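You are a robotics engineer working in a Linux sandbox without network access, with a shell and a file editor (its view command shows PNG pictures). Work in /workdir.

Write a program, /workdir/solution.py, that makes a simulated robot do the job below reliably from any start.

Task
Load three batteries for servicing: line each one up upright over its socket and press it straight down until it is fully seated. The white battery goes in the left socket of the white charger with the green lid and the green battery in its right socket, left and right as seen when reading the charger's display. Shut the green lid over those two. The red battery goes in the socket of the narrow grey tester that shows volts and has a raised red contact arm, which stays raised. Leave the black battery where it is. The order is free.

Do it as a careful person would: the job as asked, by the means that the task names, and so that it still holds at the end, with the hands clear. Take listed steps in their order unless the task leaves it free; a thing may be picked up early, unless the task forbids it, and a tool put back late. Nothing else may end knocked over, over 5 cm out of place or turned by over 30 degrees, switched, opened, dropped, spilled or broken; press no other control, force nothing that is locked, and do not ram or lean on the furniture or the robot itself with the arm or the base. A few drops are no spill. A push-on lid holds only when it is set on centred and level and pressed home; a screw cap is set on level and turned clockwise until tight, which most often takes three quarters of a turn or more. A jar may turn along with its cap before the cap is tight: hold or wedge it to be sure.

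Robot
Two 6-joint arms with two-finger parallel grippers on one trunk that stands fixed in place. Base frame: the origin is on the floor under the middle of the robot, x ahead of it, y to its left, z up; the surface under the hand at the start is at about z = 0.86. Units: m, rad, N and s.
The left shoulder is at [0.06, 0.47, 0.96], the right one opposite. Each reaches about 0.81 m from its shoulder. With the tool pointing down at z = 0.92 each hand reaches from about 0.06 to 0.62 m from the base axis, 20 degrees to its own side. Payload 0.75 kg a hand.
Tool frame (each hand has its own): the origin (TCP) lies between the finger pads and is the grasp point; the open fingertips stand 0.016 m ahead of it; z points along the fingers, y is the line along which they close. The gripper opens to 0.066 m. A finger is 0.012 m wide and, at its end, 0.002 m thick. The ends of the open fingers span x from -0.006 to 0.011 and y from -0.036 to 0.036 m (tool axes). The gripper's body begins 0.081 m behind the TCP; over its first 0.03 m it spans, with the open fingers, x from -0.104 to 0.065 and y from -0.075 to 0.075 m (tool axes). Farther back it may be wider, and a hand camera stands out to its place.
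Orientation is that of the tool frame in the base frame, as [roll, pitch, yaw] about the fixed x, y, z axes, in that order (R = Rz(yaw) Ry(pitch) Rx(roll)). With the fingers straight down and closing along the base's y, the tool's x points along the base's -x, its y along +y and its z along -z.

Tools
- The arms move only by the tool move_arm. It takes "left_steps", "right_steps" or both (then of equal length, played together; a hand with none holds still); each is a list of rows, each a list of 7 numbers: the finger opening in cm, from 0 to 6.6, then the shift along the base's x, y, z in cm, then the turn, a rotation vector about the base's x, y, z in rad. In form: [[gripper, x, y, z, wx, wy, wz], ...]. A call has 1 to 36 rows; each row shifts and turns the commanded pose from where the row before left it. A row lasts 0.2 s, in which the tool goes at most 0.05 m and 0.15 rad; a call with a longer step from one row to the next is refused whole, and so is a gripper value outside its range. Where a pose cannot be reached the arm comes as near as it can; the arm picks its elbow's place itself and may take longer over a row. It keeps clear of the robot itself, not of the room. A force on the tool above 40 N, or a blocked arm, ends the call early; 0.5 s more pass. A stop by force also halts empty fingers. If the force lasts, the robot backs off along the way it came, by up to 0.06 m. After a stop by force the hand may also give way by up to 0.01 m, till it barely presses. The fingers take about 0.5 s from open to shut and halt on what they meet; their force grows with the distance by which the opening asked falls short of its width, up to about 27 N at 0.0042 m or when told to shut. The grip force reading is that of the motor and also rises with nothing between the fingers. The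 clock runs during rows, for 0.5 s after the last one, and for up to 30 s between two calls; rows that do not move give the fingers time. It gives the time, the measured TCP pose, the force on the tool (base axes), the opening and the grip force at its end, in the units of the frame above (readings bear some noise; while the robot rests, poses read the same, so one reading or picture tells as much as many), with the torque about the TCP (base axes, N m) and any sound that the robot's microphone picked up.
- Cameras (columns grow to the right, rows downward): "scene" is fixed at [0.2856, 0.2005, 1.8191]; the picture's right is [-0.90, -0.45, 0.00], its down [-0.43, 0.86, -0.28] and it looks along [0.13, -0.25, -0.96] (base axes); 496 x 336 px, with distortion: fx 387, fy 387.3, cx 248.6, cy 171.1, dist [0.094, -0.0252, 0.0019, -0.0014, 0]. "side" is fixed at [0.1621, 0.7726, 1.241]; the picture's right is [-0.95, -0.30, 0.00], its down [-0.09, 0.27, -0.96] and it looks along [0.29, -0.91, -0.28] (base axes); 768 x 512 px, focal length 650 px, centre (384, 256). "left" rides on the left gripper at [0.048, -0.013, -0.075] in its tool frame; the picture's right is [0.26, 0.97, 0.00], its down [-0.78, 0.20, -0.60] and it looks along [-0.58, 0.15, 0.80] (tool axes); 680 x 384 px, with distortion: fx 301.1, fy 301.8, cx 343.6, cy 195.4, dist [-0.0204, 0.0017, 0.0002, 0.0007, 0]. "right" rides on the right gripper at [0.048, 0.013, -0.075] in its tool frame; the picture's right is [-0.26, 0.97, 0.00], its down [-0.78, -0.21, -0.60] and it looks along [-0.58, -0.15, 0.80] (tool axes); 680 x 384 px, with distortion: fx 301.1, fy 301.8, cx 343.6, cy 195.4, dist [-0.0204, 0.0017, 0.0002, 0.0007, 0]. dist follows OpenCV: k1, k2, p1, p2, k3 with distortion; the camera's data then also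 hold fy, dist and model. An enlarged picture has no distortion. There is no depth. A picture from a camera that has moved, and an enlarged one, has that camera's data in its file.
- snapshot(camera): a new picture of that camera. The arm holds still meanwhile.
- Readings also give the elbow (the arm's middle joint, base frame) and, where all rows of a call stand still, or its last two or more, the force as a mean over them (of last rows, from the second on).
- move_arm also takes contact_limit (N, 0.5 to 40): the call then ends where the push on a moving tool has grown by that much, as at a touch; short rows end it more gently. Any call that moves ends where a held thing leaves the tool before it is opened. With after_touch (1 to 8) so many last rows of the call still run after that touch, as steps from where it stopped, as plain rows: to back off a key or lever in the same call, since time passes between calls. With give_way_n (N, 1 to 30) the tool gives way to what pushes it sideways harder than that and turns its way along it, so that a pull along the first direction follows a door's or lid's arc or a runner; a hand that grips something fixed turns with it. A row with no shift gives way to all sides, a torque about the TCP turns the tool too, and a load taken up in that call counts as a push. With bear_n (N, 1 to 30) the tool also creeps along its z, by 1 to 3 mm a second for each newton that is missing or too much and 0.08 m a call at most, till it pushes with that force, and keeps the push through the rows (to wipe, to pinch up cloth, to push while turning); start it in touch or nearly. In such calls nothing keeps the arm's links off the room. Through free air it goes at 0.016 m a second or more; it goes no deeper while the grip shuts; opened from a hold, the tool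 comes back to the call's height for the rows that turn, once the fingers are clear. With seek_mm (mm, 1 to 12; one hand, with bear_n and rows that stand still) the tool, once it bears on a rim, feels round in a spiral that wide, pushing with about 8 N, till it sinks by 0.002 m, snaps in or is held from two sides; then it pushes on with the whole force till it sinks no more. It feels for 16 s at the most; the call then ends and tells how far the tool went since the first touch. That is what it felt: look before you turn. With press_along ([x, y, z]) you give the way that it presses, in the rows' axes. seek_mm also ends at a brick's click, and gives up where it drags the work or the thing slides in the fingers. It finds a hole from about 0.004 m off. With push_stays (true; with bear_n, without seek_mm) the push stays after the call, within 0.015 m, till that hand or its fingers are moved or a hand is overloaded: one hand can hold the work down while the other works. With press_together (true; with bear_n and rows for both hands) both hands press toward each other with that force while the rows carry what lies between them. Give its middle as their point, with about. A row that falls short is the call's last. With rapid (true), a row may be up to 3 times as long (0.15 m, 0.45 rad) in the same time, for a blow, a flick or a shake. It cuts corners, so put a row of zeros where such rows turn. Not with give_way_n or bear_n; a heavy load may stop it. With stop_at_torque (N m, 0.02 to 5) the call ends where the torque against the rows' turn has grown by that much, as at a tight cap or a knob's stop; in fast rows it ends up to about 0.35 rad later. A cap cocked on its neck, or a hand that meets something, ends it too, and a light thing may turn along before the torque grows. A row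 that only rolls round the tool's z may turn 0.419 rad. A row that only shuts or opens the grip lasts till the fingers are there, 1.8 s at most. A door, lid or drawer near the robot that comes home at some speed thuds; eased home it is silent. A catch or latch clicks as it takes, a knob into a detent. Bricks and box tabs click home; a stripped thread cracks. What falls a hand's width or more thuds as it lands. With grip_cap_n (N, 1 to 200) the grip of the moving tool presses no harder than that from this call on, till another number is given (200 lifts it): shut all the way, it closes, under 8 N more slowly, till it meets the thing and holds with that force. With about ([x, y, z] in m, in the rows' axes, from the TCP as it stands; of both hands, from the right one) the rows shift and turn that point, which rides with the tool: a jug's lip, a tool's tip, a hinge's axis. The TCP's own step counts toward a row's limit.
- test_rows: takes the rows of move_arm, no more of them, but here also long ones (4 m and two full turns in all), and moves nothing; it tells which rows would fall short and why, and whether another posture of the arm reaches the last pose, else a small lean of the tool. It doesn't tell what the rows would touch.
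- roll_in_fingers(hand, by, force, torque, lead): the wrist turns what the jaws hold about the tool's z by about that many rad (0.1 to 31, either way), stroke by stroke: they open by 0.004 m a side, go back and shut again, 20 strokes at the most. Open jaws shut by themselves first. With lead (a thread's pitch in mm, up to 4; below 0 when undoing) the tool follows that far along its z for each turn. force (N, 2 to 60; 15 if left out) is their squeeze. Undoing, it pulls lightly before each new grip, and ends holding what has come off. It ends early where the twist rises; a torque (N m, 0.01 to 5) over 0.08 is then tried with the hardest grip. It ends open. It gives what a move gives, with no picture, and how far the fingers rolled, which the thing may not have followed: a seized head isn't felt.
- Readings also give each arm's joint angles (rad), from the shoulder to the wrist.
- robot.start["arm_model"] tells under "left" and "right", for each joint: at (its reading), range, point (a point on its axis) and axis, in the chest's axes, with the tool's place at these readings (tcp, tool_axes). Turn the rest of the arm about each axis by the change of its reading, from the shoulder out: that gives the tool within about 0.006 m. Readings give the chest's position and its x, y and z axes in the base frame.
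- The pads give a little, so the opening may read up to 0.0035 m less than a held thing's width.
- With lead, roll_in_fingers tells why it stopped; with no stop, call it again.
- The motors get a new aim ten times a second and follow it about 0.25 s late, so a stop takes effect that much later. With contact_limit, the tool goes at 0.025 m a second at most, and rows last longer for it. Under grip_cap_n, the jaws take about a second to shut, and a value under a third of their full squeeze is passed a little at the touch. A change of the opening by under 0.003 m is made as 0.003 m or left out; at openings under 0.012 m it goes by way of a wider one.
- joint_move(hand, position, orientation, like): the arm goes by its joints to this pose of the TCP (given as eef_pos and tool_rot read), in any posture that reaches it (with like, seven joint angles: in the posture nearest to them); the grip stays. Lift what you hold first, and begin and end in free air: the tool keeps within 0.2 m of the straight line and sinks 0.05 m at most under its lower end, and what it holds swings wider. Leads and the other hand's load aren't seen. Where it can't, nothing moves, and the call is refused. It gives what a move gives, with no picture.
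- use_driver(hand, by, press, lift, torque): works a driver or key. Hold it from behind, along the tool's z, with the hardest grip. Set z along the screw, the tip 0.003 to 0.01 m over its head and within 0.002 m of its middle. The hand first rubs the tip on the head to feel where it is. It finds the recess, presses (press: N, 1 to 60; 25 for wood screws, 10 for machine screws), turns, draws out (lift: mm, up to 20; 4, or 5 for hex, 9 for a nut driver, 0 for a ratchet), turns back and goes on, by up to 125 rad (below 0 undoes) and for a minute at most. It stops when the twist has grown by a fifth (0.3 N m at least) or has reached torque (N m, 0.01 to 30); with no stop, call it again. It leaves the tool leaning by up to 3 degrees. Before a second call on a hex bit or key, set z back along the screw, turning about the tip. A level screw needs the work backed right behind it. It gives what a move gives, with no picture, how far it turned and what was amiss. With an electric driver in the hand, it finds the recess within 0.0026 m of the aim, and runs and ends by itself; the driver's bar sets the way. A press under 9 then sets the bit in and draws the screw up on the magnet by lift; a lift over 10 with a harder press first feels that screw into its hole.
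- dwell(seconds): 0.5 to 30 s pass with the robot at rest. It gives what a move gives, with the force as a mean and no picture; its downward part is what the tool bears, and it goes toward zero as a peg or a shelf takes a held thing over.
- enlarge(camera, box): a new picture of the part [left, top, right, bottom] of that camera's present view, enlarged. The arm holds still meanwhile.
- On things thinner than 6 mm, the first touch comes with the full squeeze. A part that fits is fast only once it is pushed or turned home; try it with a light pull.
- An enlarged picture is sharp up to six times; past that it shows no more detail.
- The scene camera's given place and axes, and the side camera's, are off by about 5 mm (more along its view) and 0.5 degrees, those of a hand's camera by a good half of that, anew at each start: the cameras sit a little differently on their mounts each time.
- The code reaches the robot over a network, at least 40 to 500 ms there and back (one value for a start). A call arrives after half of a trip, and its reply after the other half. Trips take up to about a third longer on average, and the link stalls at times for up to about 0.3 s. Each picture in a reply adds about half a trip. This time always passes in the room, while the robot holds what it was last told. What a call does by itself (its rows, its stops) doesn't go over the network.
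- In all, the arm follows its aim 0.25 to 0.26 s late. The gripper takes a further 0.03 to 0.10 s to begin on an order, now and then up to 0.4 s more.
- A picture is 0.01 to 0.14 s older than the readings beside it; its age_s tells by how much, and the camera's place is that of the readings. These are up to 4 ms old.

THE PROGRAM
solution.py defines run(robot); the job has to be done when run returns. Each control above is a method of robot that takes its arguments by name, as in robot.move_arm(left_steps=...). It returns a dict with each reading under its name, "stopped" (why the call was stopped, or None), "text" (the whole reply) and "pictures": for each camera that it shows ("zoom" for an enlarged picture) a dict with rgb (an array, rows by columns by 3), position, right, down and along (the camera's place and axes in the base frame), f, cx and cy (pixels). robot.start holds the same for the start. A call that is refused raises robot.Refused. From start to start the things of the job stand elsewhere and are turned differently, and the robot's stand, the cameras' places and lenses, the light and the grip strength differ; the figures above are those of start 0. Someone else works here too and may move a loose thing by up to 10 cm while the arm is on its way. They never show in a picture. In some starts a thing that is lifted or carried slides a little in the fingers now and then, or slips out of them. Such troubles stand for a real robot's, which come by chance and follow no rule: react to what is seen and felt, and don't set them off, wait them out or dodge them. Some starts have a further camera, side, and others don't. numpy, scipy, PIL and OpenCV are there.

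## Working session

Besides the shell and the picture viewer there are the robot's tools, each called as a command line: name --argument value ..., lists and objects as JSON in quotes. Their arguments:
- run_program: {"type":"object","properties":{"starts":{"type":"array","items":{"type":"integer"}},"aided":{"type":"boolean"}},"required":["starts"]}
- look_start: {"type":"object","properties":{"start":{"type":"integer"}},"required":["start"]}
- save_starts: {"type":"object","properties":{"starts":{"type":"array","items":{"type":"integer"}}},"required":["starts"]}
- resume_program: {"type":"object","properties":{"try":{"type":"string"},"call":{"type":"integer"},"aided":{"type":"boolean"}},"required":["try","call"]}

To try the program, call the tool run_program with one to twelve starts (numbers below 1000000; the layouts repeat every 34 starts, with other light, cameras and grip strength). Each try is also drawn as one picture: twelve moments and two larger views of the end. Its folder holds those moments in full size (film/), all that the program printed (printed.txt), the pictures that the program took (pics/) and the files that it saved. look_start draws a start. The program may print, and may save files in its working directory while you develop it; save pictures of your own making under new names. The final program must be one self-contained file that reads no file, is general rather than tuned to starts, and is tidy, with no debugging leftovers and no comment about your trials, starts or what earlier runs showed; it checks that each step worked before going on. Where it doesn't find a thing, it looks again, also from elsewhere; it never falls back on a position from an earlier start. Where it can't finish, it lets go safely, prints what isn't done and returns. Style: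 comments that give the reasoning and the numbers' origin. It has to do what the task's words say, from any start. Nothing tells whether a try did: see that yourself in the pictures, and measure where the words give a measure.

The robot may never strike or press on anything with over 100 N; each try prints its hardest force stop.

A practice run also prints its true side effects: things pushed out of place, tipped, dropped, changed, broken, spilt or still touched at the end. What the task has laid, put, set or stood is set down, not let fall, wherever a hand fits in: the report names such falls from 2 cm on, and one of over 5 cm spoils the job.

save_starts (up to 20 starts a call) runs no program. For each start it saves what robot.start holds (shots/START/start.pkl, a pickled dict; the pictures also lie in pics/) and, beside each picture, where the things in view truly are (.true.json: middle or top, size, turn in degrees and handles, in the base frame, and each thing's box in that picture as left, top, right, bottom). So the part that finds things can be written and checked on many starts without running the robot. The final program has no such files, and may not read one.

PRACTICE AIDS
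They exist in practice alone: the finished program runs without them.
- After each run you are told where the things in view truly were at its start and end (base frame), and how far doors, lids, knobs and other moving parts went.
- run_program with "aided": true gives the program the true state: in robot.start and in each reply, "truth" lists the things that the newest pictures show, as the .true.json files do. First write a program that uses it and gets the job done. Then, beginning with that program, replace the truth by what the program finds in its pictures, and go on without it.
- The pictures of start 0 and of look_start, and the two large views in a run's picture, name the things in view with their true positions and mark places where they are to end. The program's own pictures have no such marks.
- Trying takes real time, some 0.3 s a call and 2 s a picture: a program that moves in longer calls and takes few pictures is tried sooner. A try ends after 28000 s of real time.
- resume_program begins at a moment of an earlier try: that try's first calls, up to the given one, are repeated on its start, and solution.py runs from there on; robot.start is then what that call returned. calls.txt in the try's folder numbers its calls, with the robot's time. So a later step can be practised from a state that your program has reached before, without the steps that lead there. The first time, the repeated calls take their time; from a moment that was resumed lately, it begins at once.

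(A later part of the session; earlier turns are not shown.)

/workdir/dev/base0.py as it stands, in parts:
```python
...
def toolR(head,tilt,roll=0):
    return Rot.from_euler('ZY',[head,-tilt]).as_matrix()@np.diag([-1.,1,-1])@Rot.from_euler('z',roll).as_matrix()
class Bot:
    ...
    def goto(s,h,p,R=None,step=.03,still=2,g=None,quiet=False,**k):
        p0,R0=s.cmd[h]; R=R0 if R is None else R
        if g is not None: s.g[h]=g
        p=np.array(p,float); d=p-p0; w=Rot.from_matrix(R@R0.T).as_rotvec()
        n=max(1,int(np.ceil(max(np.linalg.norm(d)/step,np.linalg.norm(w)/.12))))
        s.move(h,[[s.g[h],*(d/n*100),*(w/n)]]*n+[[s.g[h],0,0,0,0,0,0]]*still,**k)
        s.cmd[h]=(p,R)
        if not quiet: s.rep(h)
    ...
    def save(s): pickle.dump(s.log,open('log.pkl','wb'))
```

```bash
cd /workdir; cut -c1-200 runs/004_start0/printed.txt | sed 's/gap.*//' | head -50; ls runs/004_start0/ runs/004_start0/pics | grep -v json; cat > dev/mont.py <<'E'
import sys
from PIL import Image
def mont(files,cols,out='/tmp/m.png',scale=1):
    ims=[Image.open(f) if isinstance(f,str) else Image.fromarray(f) for f in files]
    if scale!=1: ims=[i.resize((int(i.width*scale),int(i.height*scale)),Image.LANCZOS) for i in ims]
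    w=max(i.width for i in ims);h=max(i.height for i in ims)
    M=Image.new('RGB',(w*cols,h*((len(ims)+cols-1)//cols)))
    for i,im in enumerate(ims): M.paste(im,((i%cols)*w,(i//cols)*h))
    M.save(out)
if __name__=='__main__': mont(sys.argv[3:],int(sys.argv[1]),scale=float(sys.argv[2]))
E
python3 dev/mont.py 3 0.85 $(ls runs/004_start0/pics/*.png | grep -v 000_)
```

```text
right t 2.6 cmd [ 0.25 -0.3   1.15] err mm [2.8 3.5 2.6] deg [ 0.1  0.1 -0.1] F [8.4, 9.7, 9.2] q [0.735, -0.279, 0.0, 1.553, -0.002, 1.878, 0.733] 
left t 5.3 cmd [0.38 0.25 1.05] err mm [ 1.3  1.  -5.8] deg [0.4 1.  0.2] F [16.5, -11.6, 6.9] q [0.595, 0.112, 0.0, 1.485, 0.005, 1.564, 0.599] 
left t 10.0 cmd [0.38 0.25 1.05] err mm [-1.7  2.9 -0.2] deg [0.1 2.3 0.1] F [-10.4, 7.1, -9.7] q [0.588, 0.11, 0.0, 1.47, 0.019, 1.597, -0.981] 
left t 13.2 cmd [0.38 0.25 1.05] err mm [-0.8  2.3  1.4] deg [-0.   2.1  0.1] F [-10.1, 6.5, -6.9] q [0.588, 0.11, 0.0, 1.463, 0.019, 1.6, -0.981] 
left t 17.2 cmd [0.45 0.13 1.08] err mm [ 1.5  1.7 -5. ] deg [ 0.   1.2 -0.8] F [1.6, -1.5, -1.6] q [0.702, 0.11, 0.0, 1.532, 0.037, 0.817, -0.038] 
left t 20.1 cmd [0.54  0.055 1.03 ] err mm [-2.2  2.7 -1.9] deg [-0.3  1.  -0.9] F [-19.8, 15.8, -7.7] q [0.703, 0.536, 0.0, 1.052, 0.037, 0.866, -0.037] 
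left t 22.5 cmd [0.57 0.03 1.  ] err mm [-1.8  1.6 -2.1] deg [-0.3  1.  -0.9] F [-25.0, 21.0, -7.7] q [0.703, 0.731, 0.0, 0.81, 0.037, 0.913, -0.037] 
left t 24.8 cmd [0.57 0.03 0.96] err mm [-0.1  0.8  4.1] deg [-0.6  0.6 -0.7] F [4.9, -3.3, 7.2] q [0.703, 0.737, 0.0, 0.918, 0.038, 0.791, -0.037] 
small steps
left t 28.1 cmd [0.571 0.03  0.96 ] err mm [-1.6  0.9  2.2] deg [-0.5  0.7 -0.7] F [-1.2, 0.5, 4.2] q [0.703, 0.738, 0.0, 0.92, 0.038, 0.789, -0.038] 
left t 29.6 cmd [0.572 0.03  0.96 ] err mm [-2.6  1.   0.8] deg [-0.5  0.8 -0.8] F [-6.4, 4.9, 2.5] q [0.703, 0.74, 0.0, 0.922, 0.04, 0.789, -0.04] 
left t 31.2 cmd [0.573 0.03  0.96 ] err mm [-2.8  1.6 -0.4] deg [-0.4  0.9 -0.8] F [-10.5, 9.8, 1.3] q [0.702, 0.742, 0.0, 0.922, 0.042, 0.789, -0.042] 
left t 32.7 cmd [0.574 0.03  0.96 ] err mm [-3.3  2.2 -3.1] deg [-0.2  1.  -0.8] F [-21.2, 17.6, -3.3] q [0.7, 0.747, 0.0, 0.92, 0.042, 0.789, -0.044] 
left t 34.2 cmd [0.575 0.03  0.96 ] err mm [-3.6  2.5 -2.8] deg [-0.2  1.  -0.8] F [-23.4, 17.8, -4.7] q [0.698, 0.747, 0.0, 0.916, 0.044, 0.791, -0.045] 
left t 35.7 cmd [0.576 0.03  0.96 ] err mm [-3.4  2.2 -2.9] deg [-0.3  1.  -0.7] F [-18.6, 14.9, -3.2] q [0.698, 0.754, 0.0, 0.908, 0.045, 0.794, -0.047] 
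left t 37.2 cmd [0.575 0.03  0.96 ] err mm [-2.2  2.2 -2.8] deg [-0.3  1.  -0.7] F [-14.3, 11.9, -0.4] q [0.698, 0.754, 0.0, 0.906, 0.045, 0.796, -0.047] 
left t 38.7 cmd [0.574 0.03  0.96 ] err mm [-1.1  2.2 -3. ] deg [-0.3  1.  -0.7] F [6.1, -4.4, 4.9] q [0.696, 0.754, 0.0, 0.906, 0.045, 0.796, -0.047] 
left t 40.2 cmd [0.573 0.03  0.96 ] err mm [-0.2  2.1 -4.5] deg [-0.3  1.  -0.7] F [7.8, -7.0, 4.8] q [0.696, 0.754, 0.0, 0.909, 0.045, 0.792, -0.047] 
left t 41.8 cmd [0.572 0.03  0.96 ] err mm [ 0.3  2.6 -7. ] deg [-0.1  1.2 -0.7] F [12.5, -9.4, 4.6] q [0.698, 0.754, 0.0, 0.916, 0.044, 0.789, -0.047] 
left t 43.3 cmd [0.571 0.03  0.96 ] err mm [ -0.2   2.4 -10.2] deg [ 0.1  1.4 -0.8] F [15.3, -10.6, 3.3] q [0.7, 0.756, 0.0, 0.925, 0.044, 0.785, -0.045] 
left t 45.0 cmd [0.57 0.03 0.96] err mm [  0.1   2.9 -12.3] deg [ 0.2  1.5 -0.8] F [15.4, -12.4, 3.7] q [0.7, 0.756, 0.0, 0.93, 0.042, 0.784, -0.044] 
left t 46.5 cmd [0.569 0.03  0.96 ] err mm [ -0.5   2.7 -16.3] deg [ 0.4  1.8 -0.8] F [17.5, -14.1, 3.3] q [0.702, 0.754, 0.0, 0.941, 0.042, 0.777, -0.042] 
left t 48.1 cmd [0.568 0.03  0.96 ] err mm [ -0.4   2.9 -18.2] deg [ 0.5  1.9 -0.8] F [10.7, -9.0, -0.6] q [0.703, 0.754, 0.0, 0.948, 0.04, 0.775, -0.04] 
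left t 49.6 cmd [0.567 0.03  0.96 ] err mm [ -0.7   3.  -20.5] deg [ 0.7  2.1 -0.8] F [21.0, -16.2, 1.3] q [0.703, 0.754, 0.0, 0.955, 0.04, 0.771, -0.04] 
left t 51.1 cmd [0.566 0.03  0.96 ] err mm [ -0.1   2.7 -20.6] deg [ 0.7  2.1 -0.8] F [19.1, -14.7, 0.8] q [0.705, 0.754, 0.0, 0.955, 0.038, 0.771, -0.038] 
left t 52.7 cmd [0.57 0.03 0.96] err mm [ -3.8   2.9 -19.1] deg [ 0.6  2.  -0.8] F [-11.5, 9.5, -6.1] q [0.703, 0.752, 0.0, 0.951, 0.04, 0.773, -0.038] 
left t 54.1 cmd [0.57  0.031 0.96 ] err mm [ -3.    2.3 -18.3] deg [ 0.5  1.9 -0.8] F [-4.0, 2.9, -3.5] q [0.703, 0.752, 0.0, 0.951, 0.04, 0.773, -0.04] 
left t 55.6 cmd [0.57  0.032 0.96 ] err mm [ -2.3   1.8 -17.9] deg [ 0.5  1.9 -0.8] F [8.5, -7.6, 0.9] q [0.702, 0.752, 0.0, 0.951, 0.042, 0.773, -0.044] 
left t 57.1 cmd [0.57  0.033 0.96 ] err mm [ -3.    1.7 -20. ] deg [ 0.6  2.1 -0.9] F [19.5, -16.7, 2.8] q [0.7, 0.752, 0.0, 0.956, 0.044, 0.771, -0.045] 
left t 58.7 cmd [0.57  0.034 0.96 ] err mm [ -3.1   1.5 -21.7] deg [ 0.7  2.3 -0.8] F [21.1, -17.9, 1.2] q [0.7, 0.75, 0.0, 0.963, 0.044, 0.77, -0.047] 
left t 60.2 cmd [0.57  0.035 0.96 ] err mm [ -3.1   0.7 -21.7] deg [ 0.7  2.3 -0.8] F [18.6, -16.3, 0.6] q [0.7, 0.75, 0.0, 0.963, 0.045, 0.768, -0.047] 
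left t 61.7 cmd [0.57  0.036 0.96 ] err mm [ -2.7   1.2 -23.2] deg [ 0.8  2.4 -0.8] F [17.9, -16.0, 0.0] q [0.696, 0.75, 0.0, 0.969, 0.047, 0.766, -0.051] 
left t 63.2 cmd [0.57  0.035 0.96 ] err mm [ -2.8   2.3 -23.1] deg [ 0.8  2.4 -0.8] F [15.4, -12.4, 0.1] q [0.696, 0.749, 0.0, 0.97, 0.047, 0.766, -0.051] 
left t 64.7 cmd [0.57  0.034 0.96 ] err mm [ -2.9   3.5 -22.4] deg [ 0.7  2.3 -0.8] F [1.1, -0.9, -4.2] q [0.696, 0.749, 0.0, 0.97, 0.047, 0.766, -0.051] 
left t 66.2 cmd [0.57  0.033 0.96 ] err mm [ -2.6   4.1 -21.5] deg [ 0.7  2.2 -0.7] F [-7.3, 6.1, -6.4] q [0.696, 0.747, 0.0, 0.967, 0.045, 0.768, -0.049] 
left t 67.7 cmd [0.57  0.032 0.96 ] err mm [ -2.5   3.6 -17.7] deg [ 0.6  2.  -0.7] F [-10.7, 9.2, -5.6] q [0.698, 0.747, 0.0, 0.958, 0.044, 0.771, -0.045] 
left t 69.2 cmd [0.57  0.031 0.96 ] err mm [ -2.5   3.9 -16.8] deg [ 0.5  1.9 -0.7] F [-12.8, 11.4, -5.7] q [0.7, 0.747, 0.0, 0.956, 0.042, 0.773, -0.044] 
left t 70.7 cmd [0.57 0.03 0.96] err mm [ -2.5   4.3 -15.2] deg [ 0.4  1.8 -0.8] F [-13.4, 12.4, -5.5] q [0.702, 0.747, 0.0, 0.951, 0.042, 0.775, -0.042] 
left t 72.3 cmd [0.57  0.029 0.96 ] err mm [ -2.5   4.4 -13.1] deg [ 0.3  1.6 -0.8] F [-15.3, 13.6, -4.7] q [0.702, 0.747, 0.0, 0.946, 0.04, 0.775, -0.042] 
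left t 73.8 cmd [0.57  0.028 0.96 ] err mm [ -1.7   4.2 -10.2] deg [ 0.2  1.5 -0.8] F [-17.0, 14.9, -4.6] q [0.703, 0.747, 0.0, 0.939, 0.04, 0.78, -0.04] 
left t 75.3 cmd [0.57  0.027 0.96 ] err mm [-2.6  4.1 -9.6] deg [ 0.1  1.4 -0.7] F [-16.0, 15.1, -4.6] q [0.705, 0.747, 0.0, 0.937, 0.037, 0.78, -0.037] 
left t 76.8 cmd [0.57  0.026 0.96 ] err mm [-2.2  4.5 -7.5] deg [-0.1  1.2 -0.8] F [-17.5, 16.7, -5.2] q [0.705, 0.747, 0.0, 0.93, 0.037, 0.784, -0.035] 
left t 78.4 cmd [0.57 0.03 0.96] err mm [-2.   0.9 -8. ] deg [-0.   1.3 -0.8] F [12.0, -10.1, 4.4] q [0.705, 0.747, 0.0, 0.93, 0.038, 0.784, -0.038] 
left t 79.8 cmd [0.57  0.03  0.961] err mm [-1.7  1.6 -9.9] deg [ 0.1  1.4 -0.8] F [13.2, -11.5, 4.9] q [0.703, 0.747, 0.0, 0.934, 0.04, 0.782, -0.04] 
left t 81.3 cmd [0.57  0.03  0.962] err mm [ -1.8   1.8 -11.2] deg [ 0.1  1.4 -0.8] F [4.2, -3.7, 0.9] q [0.703, 0.747, 0.0, 0.934, 0.04, 0.782, -0.04] 
left t 82.9 cmd [0.57  0.03  0.963] err mm [ -1.8   1.9 -12.3] deg [ 0.1  1.4 -0.8] F [1.6, -1.0, -0.6] q [0.703, 0.747, 0.0, 0.935, 0.04, 0.782, -0.04] 
left t 84.4 cmd [0.57  0.03  0.964] err mm [ -1.9   2.  -13.3] deg [ 0.1  1.5 -0.8] F [-0.8, 0.9, -1.1] q [0.703, 0.747, 0.0, 0.935, 0.04, 0.784, -0.04] 
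left t 86.0 cmd [0.57  0.03  0.965] err mm [ -2.    2.3 -14.5] deg [ 0.2  1.6 -0.8] F [-2.6, 1.1, -2.6] q [0.703, 0.747, 0.0, 0.935, 0.04, 0.785, -0.04] 
left t 87.5 cmd [0.57  0.03  0.966] err mm [ -2.8   3.1 -15.9] deg [ 0.4  1.8 -0.8] F [-11.8, 8.5, -5.4] q [0.703, 0.747, 0.0, 0.934, 0.04, 0.792, -0.04] 
left t 89.0 cmd [0.57  0.03  0.965] err mm [ -2.6   3.  -14.5] deg [ 0.4  1.8 -0.8] F [-2.6, 1.6, -1.9] q [0.703, 0.747, 0.0, 0.934, 0.04, 0.792, -0.04] 
runs/004_start0/:
calls.txt
film
film.png
log.pkl
pics
printed.txt
solution.py

runs/004_start0/pics:
000_left.png
000_right.png
000_scene.png
000_side.png
004_zoom.png
006_zoom.png
009_zoom.png
012_left.png
014_left.png
017_left.png
019_left.png
020_zoom.png
021_zoom.png
```

View /tmp/m.png

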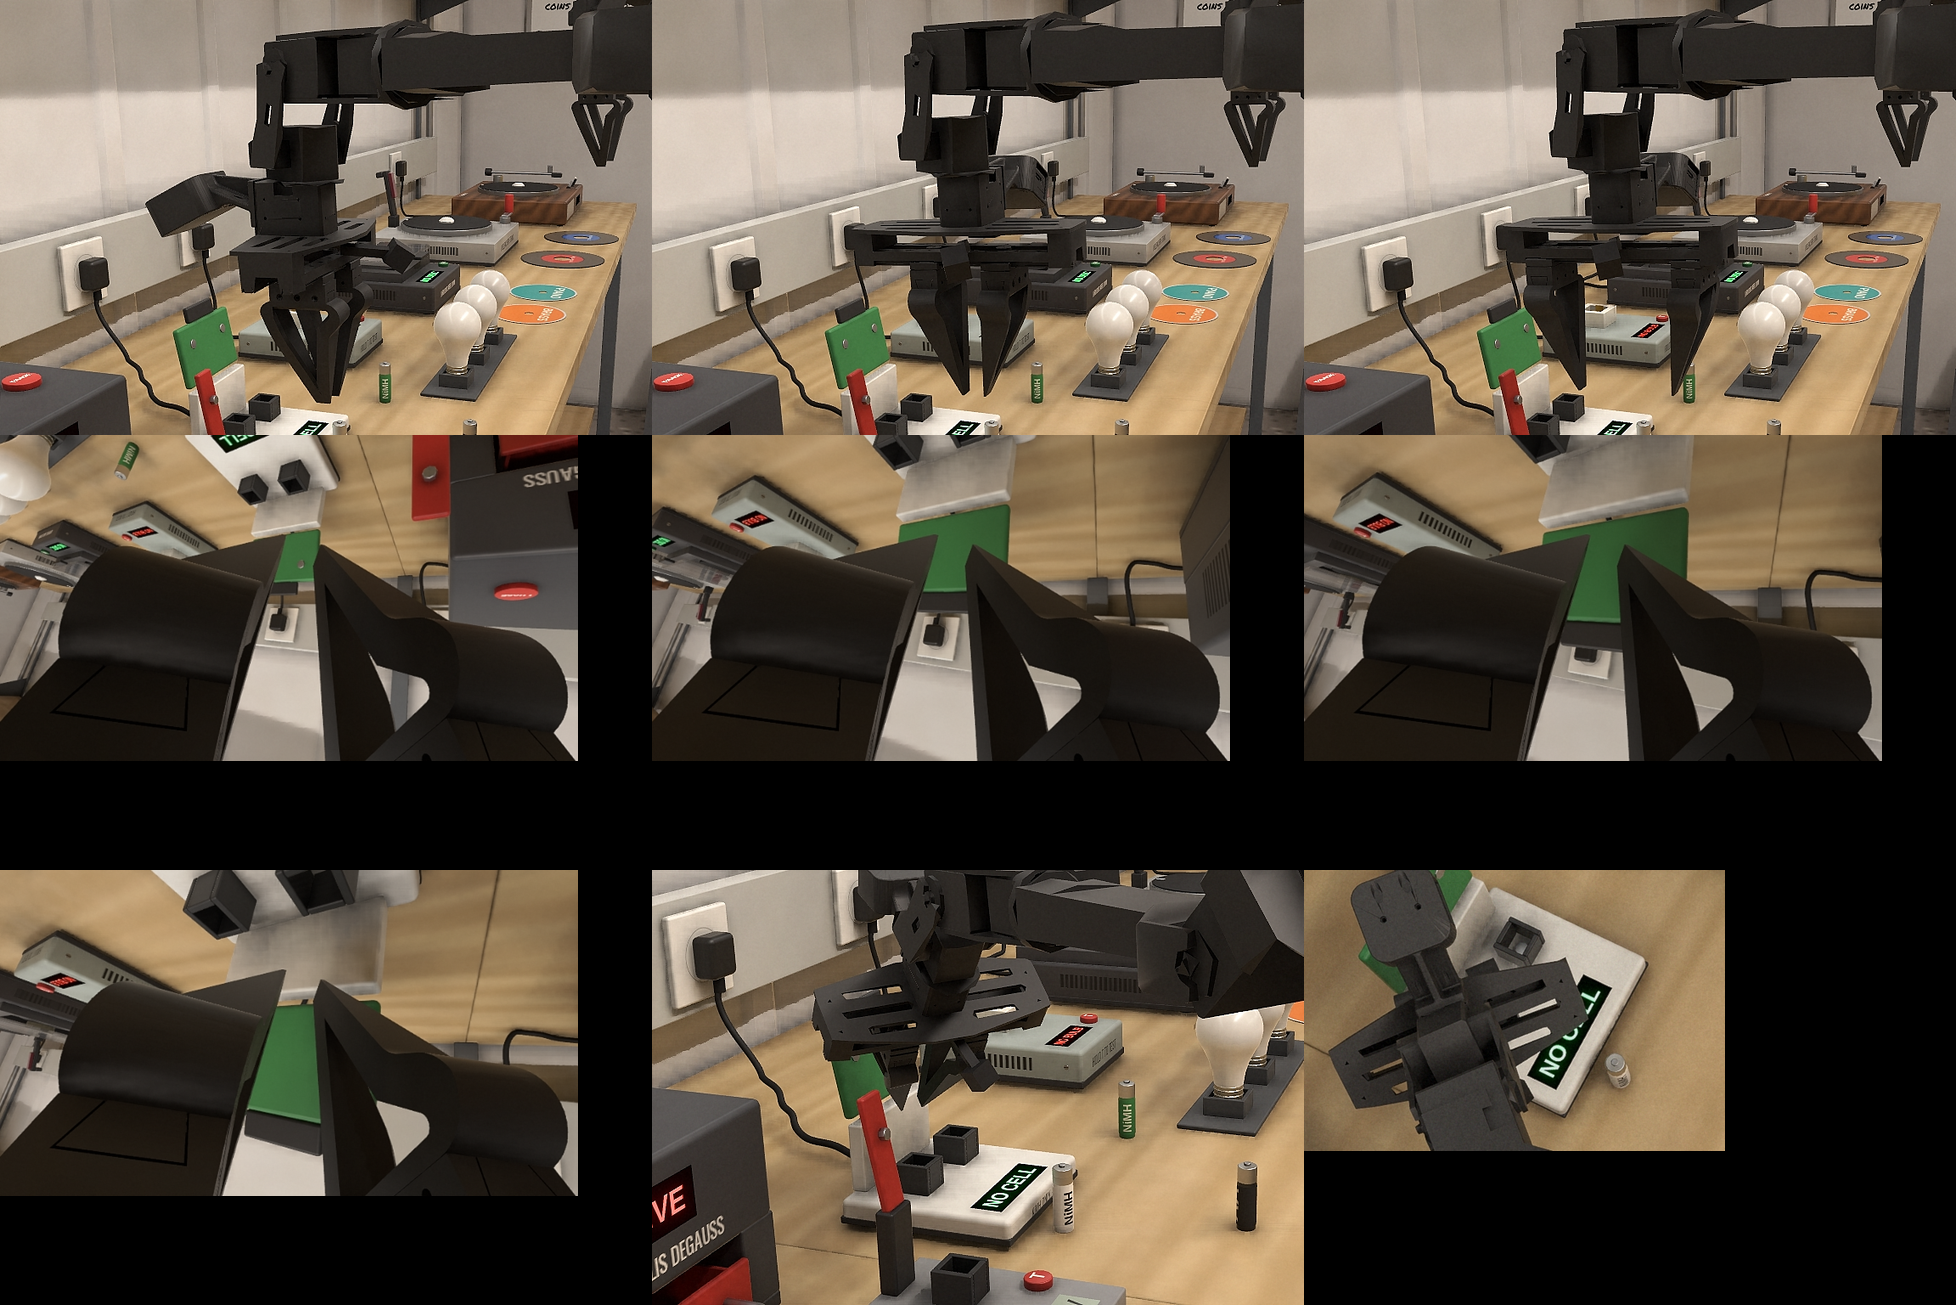

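```bash
cd /workdir; cat > dev/kin.py <<'E'
import numpy as np
from scipy.spatial.transform import Rotation as Rot
L1,L2,L3,KN=np.hypot(.3,.06),.3,.2,np.arctan2(.06,.3)
SH={'left':np.array([.06,.47,.96]),'right':np.array([.06,-.47,.96])}
def Rz(a): c,s=np.cos(a),np.sin(a); return np.array([[c,-s,0],[s,c,0],[0,0,1]])
def Ry(a): c,s=np.cos(a),np.sin(a); return np.array([[c,0,s],[0,1,0],[-s,0,c]])
# own convention: q=[waist heading, upper arm from vertical, elbow bend, roll, pitch, roll]
def fk(h,q,full=False):
    R1=Rz(q[0]); R2=R1@Ry(q[1]); e=SH[h]+L1*R2[:,2]; R3=R2@Ry(q[2]); w=e+L2*R3[:,2]
    R4=R3@Rz(q[3]); R5=R4@Ry(q[4]); R=R5@Rz(q[5]); p=w+L3*R[:,2]
    if not full: return p,R
    ax=[R1[:,2],R1[:,1],R1[:,1],R3[:,2],R4[:,1],R[:,2]]; pt=[SH[h],SH[h],e,w,w,w]
    J=np.array([np.r_[np.cross(a,p-o),a] for a,o in zip(ax,pt)]).T
    return p,R,J
def ik(h,p,R):
    w=p-L3*R[:,2]-SH[h]; r=np.hypot(w[0],w[1]); d=np.linalg.norm(w)
    c=(d*d-L1*L1-L2*L2)/(2*L1*L2)
    if abs(c)>1: return None
    q3=np.arccos(c); q1=np.arctan2(w[1],w[0]); q2=np.arctan2(r,w[2])-np.arctan2(L2*np.sin(q3),L1+L2*c)
    M=(Rz(q1)@Ry(q2+q3)).T@R
    return np.array([q1,q2,q3,np.arctan2(M[1,2],M[0,2]),np.arccos(np.clip(M[2,2],-1,1)),np.arctan2(M[2,1],-M[2,0])])
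E
cat > dev/an1.py <<'E'
import sys,pickle; sys.path.insert(0,'dev')
from kin import *
np.set_printoptions(precision=1,suppress=True,linewidth=200)
log=pickle.load(open('runs/004_start0/log.pkl','rb')); st=pickle.load(open('shots/0/start.pkl','rb'))
pose=lambda r,h:(np.array(r[h+'_eef_pos']),Rot.from_euler('xyz',r[h+'_tool_rot']).as_matrix())
cmd={h:pose(st,h) for h in SH}
A=[];B=[]
for e in log:
    if e[0]!='move': continue
    _,h,rows,r=e; p,R=cmd[h]
    for row in rows: p=p+np.array(row[1:4])/100; R=Rot.from_rotvec(row[4:]).as_matrix()@R
    cmd[h]=(p,R)
    if h!='left': continue
    qc=ik(h,p,R); qm=ik(h,*pose(r,h)); J=fk(h,qm,True)[2]
    tau=J.T@np.r_[r[h+'_contact_force'],r[h+'_torque']]
    A.append(qc-qm);B.append(tau)
    ja=np.array(r[h+'_joint angles'])
    print(r['time_s'],'qm',(qm)*1000,'c-m',(qc-qm)*1000,'tau',np.array2string(tau,precision=2),'' if len(A)>3 else (qm-np.array([-ja[0],ja[1]+KN,ja[3]-KN,ja[4],ja[5],ja[6]]))*1000)
A=np.array(A)[7:];B=np.array(B)[7:]
for j in range(6):
    k=np.polyfit(A[:,j],B[:,j],1); print(j,k,np.std(np.polyval(k,A[:,j])-B[:,j]))
E
python3 dev/an1.py | cut -c1-190 | awk 'NR<36 || NR>55'
```

```text
5.3 qm [-596.1  307.1 1288.6   -4.2 1563.7 -599.6] c-m [ -6.1 -14.2  -1.    4.2  -2.6  -2.7] tau [-0.09 -0.61 -5.86  0.01 -3.64 -0.02] [   -1.1    -2.3     1.     -9.2    -0.3 -1198.6]
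10.0 qm [-587.7  306.3 1271.4  -20.9 1598.7  980.6] c-m [-14.6 -13.3  16.1  20.9 -37.6 -12.1] tau [ 0.07  2.28  5.05  0.06  2.12 -0.06] [   0.3   -1.1   -1.2  -39.9    1.7 1961.6]
13.2 qm [-588.   306.9 1265.1  -20.3 1600.   981.3] c-m [-14.3 -14.   22.4  20.3 -38.9 -12.8] tau [-0.13  1.23  4.1   0.01  2.02  0.02] [  -0.    -0.5   -0.5  -39.3   -0.  1962.3]
17.2 qm [-702.   306.  1336.4  -37.5  817.7   37.8] c-m [-15.4  -9.3   2.2  39.2  -9.6 -40.4] tau [-0.01  0.74 -0.05  0.07 -0.48  0.03] 
20.1 qm [-702.5  730.2  858.9  -39.2  864.2   37.9] c-m [ -9.7   8.4 -16.7  36.4  -1.5 -33.5] tau [-0.61  2.81  7.01 -0.13  4.56 -0.03] 
22.5 qm [-703.   925.1  618.1  -37.3  911.    34.9] c-m [ -8.    4.6 -11.1  33.6  -4.3 -29.1] tau [-0.29  3.59  7.72 -0.02  5.69 -0.02] 
24.8 qm [-702.8  931.7  723.2  -39.2  789.4   37.4] c-m [ -8.2   4.3   5.8  35.  -10.9 -30.9] tau [ 0.48 -4.46 -3.77  0.11 -1.47  0.02] 
28.1 qm [-703.2  932.4  726.9  -38.8  787.9   36.9] c-m [ -6.5   7.3  -4.8  33.5  -6.3 -28.6] tau [-0.29 -2.52 -1.26 -0.01 -0.04  0.05] 
29.6 qm [-702.6  934.2  727.6  -41.1  787.6   40.5] c-m [ -5.9   9.3 -12.3  34.8  -2.9 -30.7] tau [-0.28 -1.5   0.58 -0.    1.11  0.01] 
31.2 qm [-700.9  937.2  725.2  -42.6  789.    43. ] c-m [ -6.5  10.1 -16.8  35.2  -1.1 -31.4] tau [ 0.44 -0.83  2.09  0.19  2.08  0.03] 
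32.7 qm [-699.8  940.5  727.   -42.2  786.9   43.6] c-m [ -6.4  10.6 -25.6  33.7   4.1 -30.4] tau [-0.26  2.07  6.23  0.04  4.45  0.01] 
34.2 qm [-698.6  942.   723.1  -43.2  789.3   45.2] c-m [ -6.5  12.9 -28.8  33.7   5.  -30.4] tau [-1.07  2.92  7.05 -0.06  4.82  0.03] 
35.7 qm [-697.7  947.5  713.4  -43.5  793.5   44.3] c-m [ -6.2  11.3 -26.2  32.9   4.  -28. ] tau [-0.51  2.04  5.5  -0.    3.9   0.03] 
37.2 qm [-697.4  948.3  711.7  -43.6  794.4   44.6] c-m [ -7.6   6.7 -17.4  34.1  -0.2 -29.8] tau [-0.14  0.22  3.44  0.06  2.83  0.02] 
38.7 qm [-697.3  948.7  711.5  -43.7  794.2   44.8] c-m [ -8.9   2.4 -10.2  35.3  -3.1 -31.6] tau [ 0.39 -2.96 -3.08  0.06 -1.42  0.02] 
40.2 qm [-697.6  949.3  715.4  -43.7  789.7   44.7] c-m [ -9.8  -2.1  -7.   36.3  -1.8 -33.2] tau [-0.19 -2.91 -3.58 -0.12 -1.85 -0.02] 
41.8 qm [-697.5  949.9  721.1  -43.8  787.4   45. ] c-m [-11.1  -6.4  -5.8  37.4  -2.8 -35.1] tau [ 0.63 -2.81 -4.45 -0.   -2.61 -0.05] 
43.3 qm [-699.1  950.1  729.4  -44.2  784.    45.7] c-m [-10.7 -10.3  -7.2  38.9  -2.4 -37.5] tau [ 1.3  -2.02 -4.5   0.19 -2.93 -0.04] 
45.0 qm [-699.2  949.1  736.9  -44.2  780.4   45.7] c-m [-11.7 -13.1  -8.   40.   -1.9 -39.2] tau [ 0.38 -2.36 -4.96 -0.02 -3.18 -0.02] 
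46.5 qm [-701.8  950.2  745.8  -40.5  776.3   41.3] c-m [-10.4 -17.9 -10.1  37.4  -0.8 -36.5] tau [ 0.47 -2.17 -5.35 -0.05 -3.53 -0.06] 
48.1 qm [-702.2  949.5  752.2  -41.7  773.6   41.9] c-m [-11.1 -20.9  -9.9  39.6  -1.1 -38.7] tau [ 0.07  0.26 -2.38 -0.05 -2.01 -0.01] 
49.6 qm [-704.   948.7  759.9  -38.7  770.7   38.5] c-m [-10.6 -23.6 -11.   37.8  -1.2 -37. ] tau [ 0.95 -1.16 -5.57  0.07 -4.1  -0.04] 
51.1 qm [-704.9  948.2  761.1  -37.9  769.9   37.3] c-m [-10.9 -26.7  -5.6  38.1  -3.4 -37.5] tau [ 0.88 -0.69 -4.79  0.08 -3.56 -0.02] 
52.7 qm [-704.3  946.4  760.2  -38.5  770.6   38.1] c-m [ -6.7 -10.4 -31.2  34.3   7.9 -31.6] tau [-0.16  4.02  5.17  0.09  2.75  0.01] 
54.1 qm [-702.7  946.2  758.7  -39.9  770.4   40.3] c-m [ -6.8 -13.3 -23.9  34.4   5.5 -31.8] tau [-0.23  2.24  2.25  0.03  1.02  0.01] 
55.6 qm [-701.2  946.9  755.9  -41.2  772.4   42.4] c-m [ -7.  -17.2 -15.5  34.4   0.9 -31.8] tau [-0.17 -0.59 -2.4   0.05 -1.68  0.07] 
57.1 qm [-700.1  945.7  763.6  -45.1  770.1   46.2] c-m [ -6.7 -19.2 -17.4  37.    0.6 -33.6] tau [ 0.05 -1.97 -5.87  0.01 -3.98  0.02] 
58.7 qm [-699.2  946.   767.5  -45.5  768.9   45.7] c-m [ -6.2 -22.6 -15.7  36.1  -0.7 -31.1] tau [ 0.06 -1.   -5.66  0.02 -4.12  0.05] 
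60.2 qm [-698.9  945.4  768.6  -45.8  768.4   46.2] c-m [ -5.1 -25.  -11.2  35.   -2.7 -29.5] tau [-0.17 -0.6  -4.88 -0.02 -3.64  0.03] 
61.7 qm [-696.3  944.7  774.2  -48.2  765.7   50. ] c-m [ -6.3 -27.4 -11.3  36.1  -2.4 -31.3] tau [-0.34 -0.38 -4.68 -0.07 -3.62  0.01] 
63.2 qm [-696.3  944.   775.2  -48.2  765.4   50.1] c-m [ -7.7 -23.6 -17.8  37.4   0.3 -33.4] tau [ 0.37 -0.17 -3.69  0.01 -2.79 -0.03] 
64.7 qm [-696.1  941.3  778.6  -48.6  762.7   50.5] c-m [ -9.3 -17.8 -26.8  39.1   5.5 -35.9] tau [-0.    2.66  1.37 -0.01  0.19 -0.01] 
66.2 qm [-696.7  941.6  775.8  -46.6  763.1   48.6] c-m [-10.1 -15.  -29.7  38.5   7.6 -36.1] tau [-0.07  4.13  4.26 -0.03  1.95 -0.04] 
67.7 qm [-699.   941.9  763.6  -42.8  771.8   43.7] c-m [ -9.2 -12.2 -23.1  35.9   1.5 -33.1] tau [ 0.02  3.72  4.87  0.01  2.64 -0.03] 
69.2 qm [-700.   942.2  761.   -41.9  772.2   42.3] c-m [ -9.6  -9.3 -26.3  36.4   3.7 -33.8] tau [ 0.2   3.79  5.46 -0.02  3.09 -0.06] 
101.2 qm [-702.4  941.8  745.1  -39.9  774.4   38.7] c-m [ -8.5  -4.3  -8.7  35.6  -4.7 -32.1] tau [ 0.08 -2.25 -3.52  0.   -1.99  0.02] 
102.7 qm [-702.   941.2  748.8  -40.4  770.2   39.5] c-m [ -8.9  -3.3 -10.   36.1  -3.5 -32.9] tau [-0.13 -2.72 -3.52 -0.01 -1.83  0.02] 
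104.2 qm [-702.2  940.9  750.3  -40.1  772.1   39.2] c-m [ -8.7  -4.8 -21.3  35.9   6.4 -32.6] tau [-0.03  1.19  1.77  0.02  0.89 -0.01] 
107.0 qm [-704.   323.8 1332.4  -38.7  812.    37.3] c-m [-13.5 -27.1   6.2  40.4  -3.9 -39.9] tau [ 0.82 -0.14 -5.44  0.09 -3.87 -0.05] 
0 [-146.5   -1.2] 0.3594645436534553
1 [23.6  0.3] 2.2357920283601525
2 [-404.1   -7.4] 2.1936323969245892
3 [ 6.4 -0.2] 0.0733798974491416
4 [429.1  -0.8] 1.9886318619712382
5 [7.1 0.2] 0.023456240662657335
```

```bash
cd /workdir; cat dev/base0.py dev/kin.py - > solution.py <<'E'
def run(robot):
    b=Bot(robot); D=np.radians
    h='left'
    def anchor(p,R):
        b.last=robot.joint_move(hand=h,position=[float(v) for v in p],orientation=[float(v) for v in Rot.from_matrix(R).as_euler('xyz')])
        b.cmd[h]=(np.array(p),R); print(b.last['text'][:0]); rep('anchor')
    def rep(tag):
        qc=ik(h,*b.cmd[h]); qm=ik(h,*b.pose(h)); J=fk(h,qm,True)[2]
        F=np.array(b.last.get(h+'_mean force',b.last[h+'_contact_force'])); tau=J[:3].T@F; tau=tau[:3]-J[3:,:3].T@np.cross(L3*b.pose(h)[1][:,2],F)
        print(f"{tag:8s}{b.last['time_s']:6.1f} qm",np.round(qm*1000,1),'c-m',np.round((qc-qm)*1000,1),'tau',np.round(tau,2),np.round(J[3:,3:].T@b.last[h+'_torque'],2))
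    def dq(j,d,n=1,still=2):
        q=ik(h,*b.cmd[h]); q[j]+=d; b.goto(h,*fk(h,q),quiet=True,still=still,step=.03/n); rep(f'j{j} {d*1000:.0f}')
    def dw(t): b.last=robot.dwell(seconds=t); rep('dwell')
    b.goto('right',[.25,-.3,1.15])
    b.goto('left',[.45,.13,1.1],toolR(D(-41),D(40)),g=1.4); rep('goto')
    anchor([.55,.045,1.08],toolR(D(-41),D(40)))
    dw(1);dw(2);dw(5)
    for i in range(3): dq(0,0)
    for j in range(6):
        for d in [.04,.004,.004,-.01,-.01,-.01,-.01,-.01,-.04,.04]: dq(j,d)
        dw(3)
    b.save()
E
```

```text
(no output)
```

run_program --starts '[0]'

```text
start 0: the program ran to its end; ended at 139 s after 75 calls; force stops 0; side effects: none; picture: runs/005_start0/film.png
truly, at the start (base frame, m): rechargeable battery middle [0.463, 0.021, 0.885], turned -122.0 degrees; battery charger first well top [0.57, 0.03, 0.882], turned -90.0 degrees; rechargeable battery middle [0.478, -0.166, 0.885], turned -158.0 degrees; battery charger second well top [0.57, -0.03, 0.882], turned -90.0 degrees; battery charger lid middle [0.619, 0.0, 0.97], turned to 100.2 degrees (shut 0.0, open 105.0); alkaline battery middle [0.449, 0.305, 0.885], turned 50.0 degrees; battery tester well top [0.47, 0.17, 0.882], turned -90.0 degrees; light bulb middle [0.408, -0.24, 0.917], turned 90.0 degrees; alkaline battery middle [0.34, -0.02, 0.885], turned 90.0 degrees; battery tester test button middle [0.432, 0.142, 0.885], slid to -0.0 (shut 0.0, open 0.003); battery tester contact lid middle [0.518, 0.17, 0.97], turned to 100.1 degrees (shut 0.0, open 105.0); battery tester middle [0.45, 0.17, 0.898], turned -90.0 degrees; light bulb middle [0.408, -0.335, 0.917], turned 90.0 degrees; bulb stand middle [0.408, -0.335, 0.871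], turned -90.0 degrees; light bulb middle [0.408, -0.43, 0.917], turned 90.0 degrees; battery charger middle [0.55, 0.0, 0.896], turned -90.0 degrees
truly, at the end (base frame, m): rechargeable battery middle [0.463, 0.021, 0.885], turned -122.0 degrees; battery charger first well top [0.57, 0.03, 0.882], turned -90.0 degrees; rechargeable battery middle [0.478, -0.166, 0.885], turned -158.0 degrees; battery charger second well top [0.57, -0.03, 0.882], turned -90.0 degrees; battery charger lid middle [0.619, 0.0, 0.97], turned to 100.2 degrees (shut 0.0, open 105.0); alkaline battery middle [0.449, 0.305, 0.885], turned 50.0 degrees; battery tester well top [0.47, 0.17, 0.882], turned -90.0 degrees; battery tester contact lid middle [0.518, 0.17, 0.97], turned to 100.1 degrees (shut 0.0, open 105.0); battery charger middle [0.55, 0.0, 0.896], turned -90.0 degrees; drive eraser start button middle [0.653, 0.23, 1.003], slid to -0.0 (shut 0.0, open 0.003); battery tester test button middle [0.432, 0.142, 0.885], slid to -0.0 (shut 0.0, open 0.003); battery tester middle [0.45, 0.17, 0.898], turned -90.0 degrees; light bulb middle [0.408, -0.335, 0.917], turned 90.0 degrees; light bulb middle [0.408, -0.24, 0.917], turned 90.0 degrees; alkaline battery middle [0.34, -0.02, 0.885], turned 90.0 degrees; drive eraser middle [0.693, 0.28, 0.93], turned -90.0 degrees
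truly, parts that move: battery charger lid turns from 0 (shut) to 105 (open) degrees: 100.2 at the start, 100.2 to 100.2 on the way, 100.2 at the end; battery tester test button slides from 0 (shut) to 3 (open) mm: -0 at the start, -0 to -0 on the way, -0 at the end; battery tester contact lid turns from 0 (shut) to 105 (open) degrees: 100.1 at the start, 100.1 to 100.1 on the way, 100.1 at the end; drive eraser start button slides from 0 (shut) to 3 (open) mm: -0 at the start, -0 to -0 on the way, -0 at the end; drive eraser drawer slides from 0 (shut) to 170 (open) mm: 0 at the start, 0 to 0 on the way, 0 at the end
4 -10   109.3 qm [-716.   861.7  501.6   -5.  1132.3    3.4] c-m [ -0.2 -21.7  -8.5   2.1  -7.9  -1.9] tau [-0.29 -0.31  1.53] [-0.07  0.36 -0.06]
j4 -10   110.9 qm [-716.7  862.9  498.5   -1.7 1124.2    0.7] c-m [  0.4 -22.9  -5.4  -1.3  -9.8   0.8] tau [-0.13 -0.91  1.01] [0.   0.28 0.02]
j4 -10   112.4 qm [-716.1  861.4  497.    -2.8 1114.1    2.4] c-m [ -0.1 -21.4  -3.9  -0.2  -9.8  -0.9] tau [-0.14 -1.27  1.02] [0.04 0.18 0.02]
j4 -40   113.9 qm [-715.5  860.3  498.5   -5.7 1068.8    4.3] c-m [ -0.7 -20.3  -5.4   2.7  -4.4  -2.8] tau [ 0.02 -0.64 -0.35] [0.11 0.36 0.06]
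j4 40    115.4 qm [-716.5  860.2  500.2   -0.4 1097.2    1. ] c-m [  0.2 -20.2  -7.1  -2.6   7.2   0.5] tau [ 0.25  0.58 -0.84] [-0.07 -0.34 -0.04]
dwell    119.3 qm [-716.3  859.9  503.2   -1.2 1097.5    2.3] c-m [  0.1 -19.9 -10.1  -1.8   6.9  -0.8] tau [ 0.11  0.45 -0.62] [-0.07 -0.24 -0.07]
j5 40    120.8 qm [-716.2  860.   503.    -2.6 1099.2   35.7] c-m [  0.  -20.   -9.9  -0.4   5.2   5.8] tau [-0.04 -0.06  0.41] [ 0.04 -0.3  -0.01]
j5 4     122.3 qm [-716.2  860.2  502.4   -2.6 1099.6   35.7] c-m [  0.  -20.2  -9.3  -0.4   4.7   9.8] tau [-0.27 -0.32  0.58] [ 0.09 -0.35  0.04]
j5 4     123.8 qm [-716.   862.4  489.4   -1.5 1116.    45.7] c-m [ -0.3 -22.4   3.7  -1.5 -11.6   3.8] tau [ 0.11 -0.97  1.61] [-0.04 -0.34 -0.07]
j5 -10   125.3 qm [-715.8  859.8  494.    -1.8 1111.    45.9] c-m [ -0.4 -19.8  -0.9  -1.2  -6.7  -6.4] tau [-0.16 -1.12  1.38] [ 0.07 -0.27  0.03]
j5 -10   126.8 qm [-715.5  862.   487.2   -3.2 1117.    38.2] c-m [ -0.7 -22.    5.9   0.2 -12.6  -8.7] tau [-0.28 -1.26  1.61] [ 0.08 -0.37  0.06]
j5 -10   128.3 qm [-715.5  863.8  504.    -7.2 1101.7   28.4] c-m [ -0.7 -23.8 -10.9   4.2   2.6  -8.9] tau [-0.13  0.52 -1.12] [0.07 0.36 0.06]
j5 -10   129.8 qm [-716.2  862.6  509.4   -4.  1097.5   10.8] c-m [ -0.  -22.6 -16.3   1.    6.8  -1.3] tau [ 0.17  1.23 -0.68] [-0.11  0.21 -0.04]
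j5 -10   131.4 qm [-716.3  861.8  511.    -2.7 1096.8    2.3] c-m [  0.1 -21.8 -17.9  -0.3   7.5  -2.8] tau [0.16 1.09 0.5 ] [-0.07 -0.18  0.03]
j5 -40   132.9 qm [-715.9  863.1  503.5   -3.3 1111.2  -39. ] c-m [ -0.3 -23.  -10.4   0.3  -6.9  -1.5] tau [-0.06  0.38  1.4 ] [-0.04 -0.31  0.  ]
j5 40    134.5 qm [-715.9  861.7  499.1   -3.3 1110.7   -8.2] c-m [ -0.3 -21.6  -6.    0.3  -6.4   7.7] tau [-0.02 -0.46  1.85] [-0.07 -0.31 -0.06]
dwell    138.4 qm [-715.8  863.4  492.8   -2.7 1113.3   -9.1] c-m [ -0.4 -23.4   0.3  -0.3  -9.    8.6] tau [ 0.01 -0.45  1.37] [-0.1  -0.23 -0.07]
```

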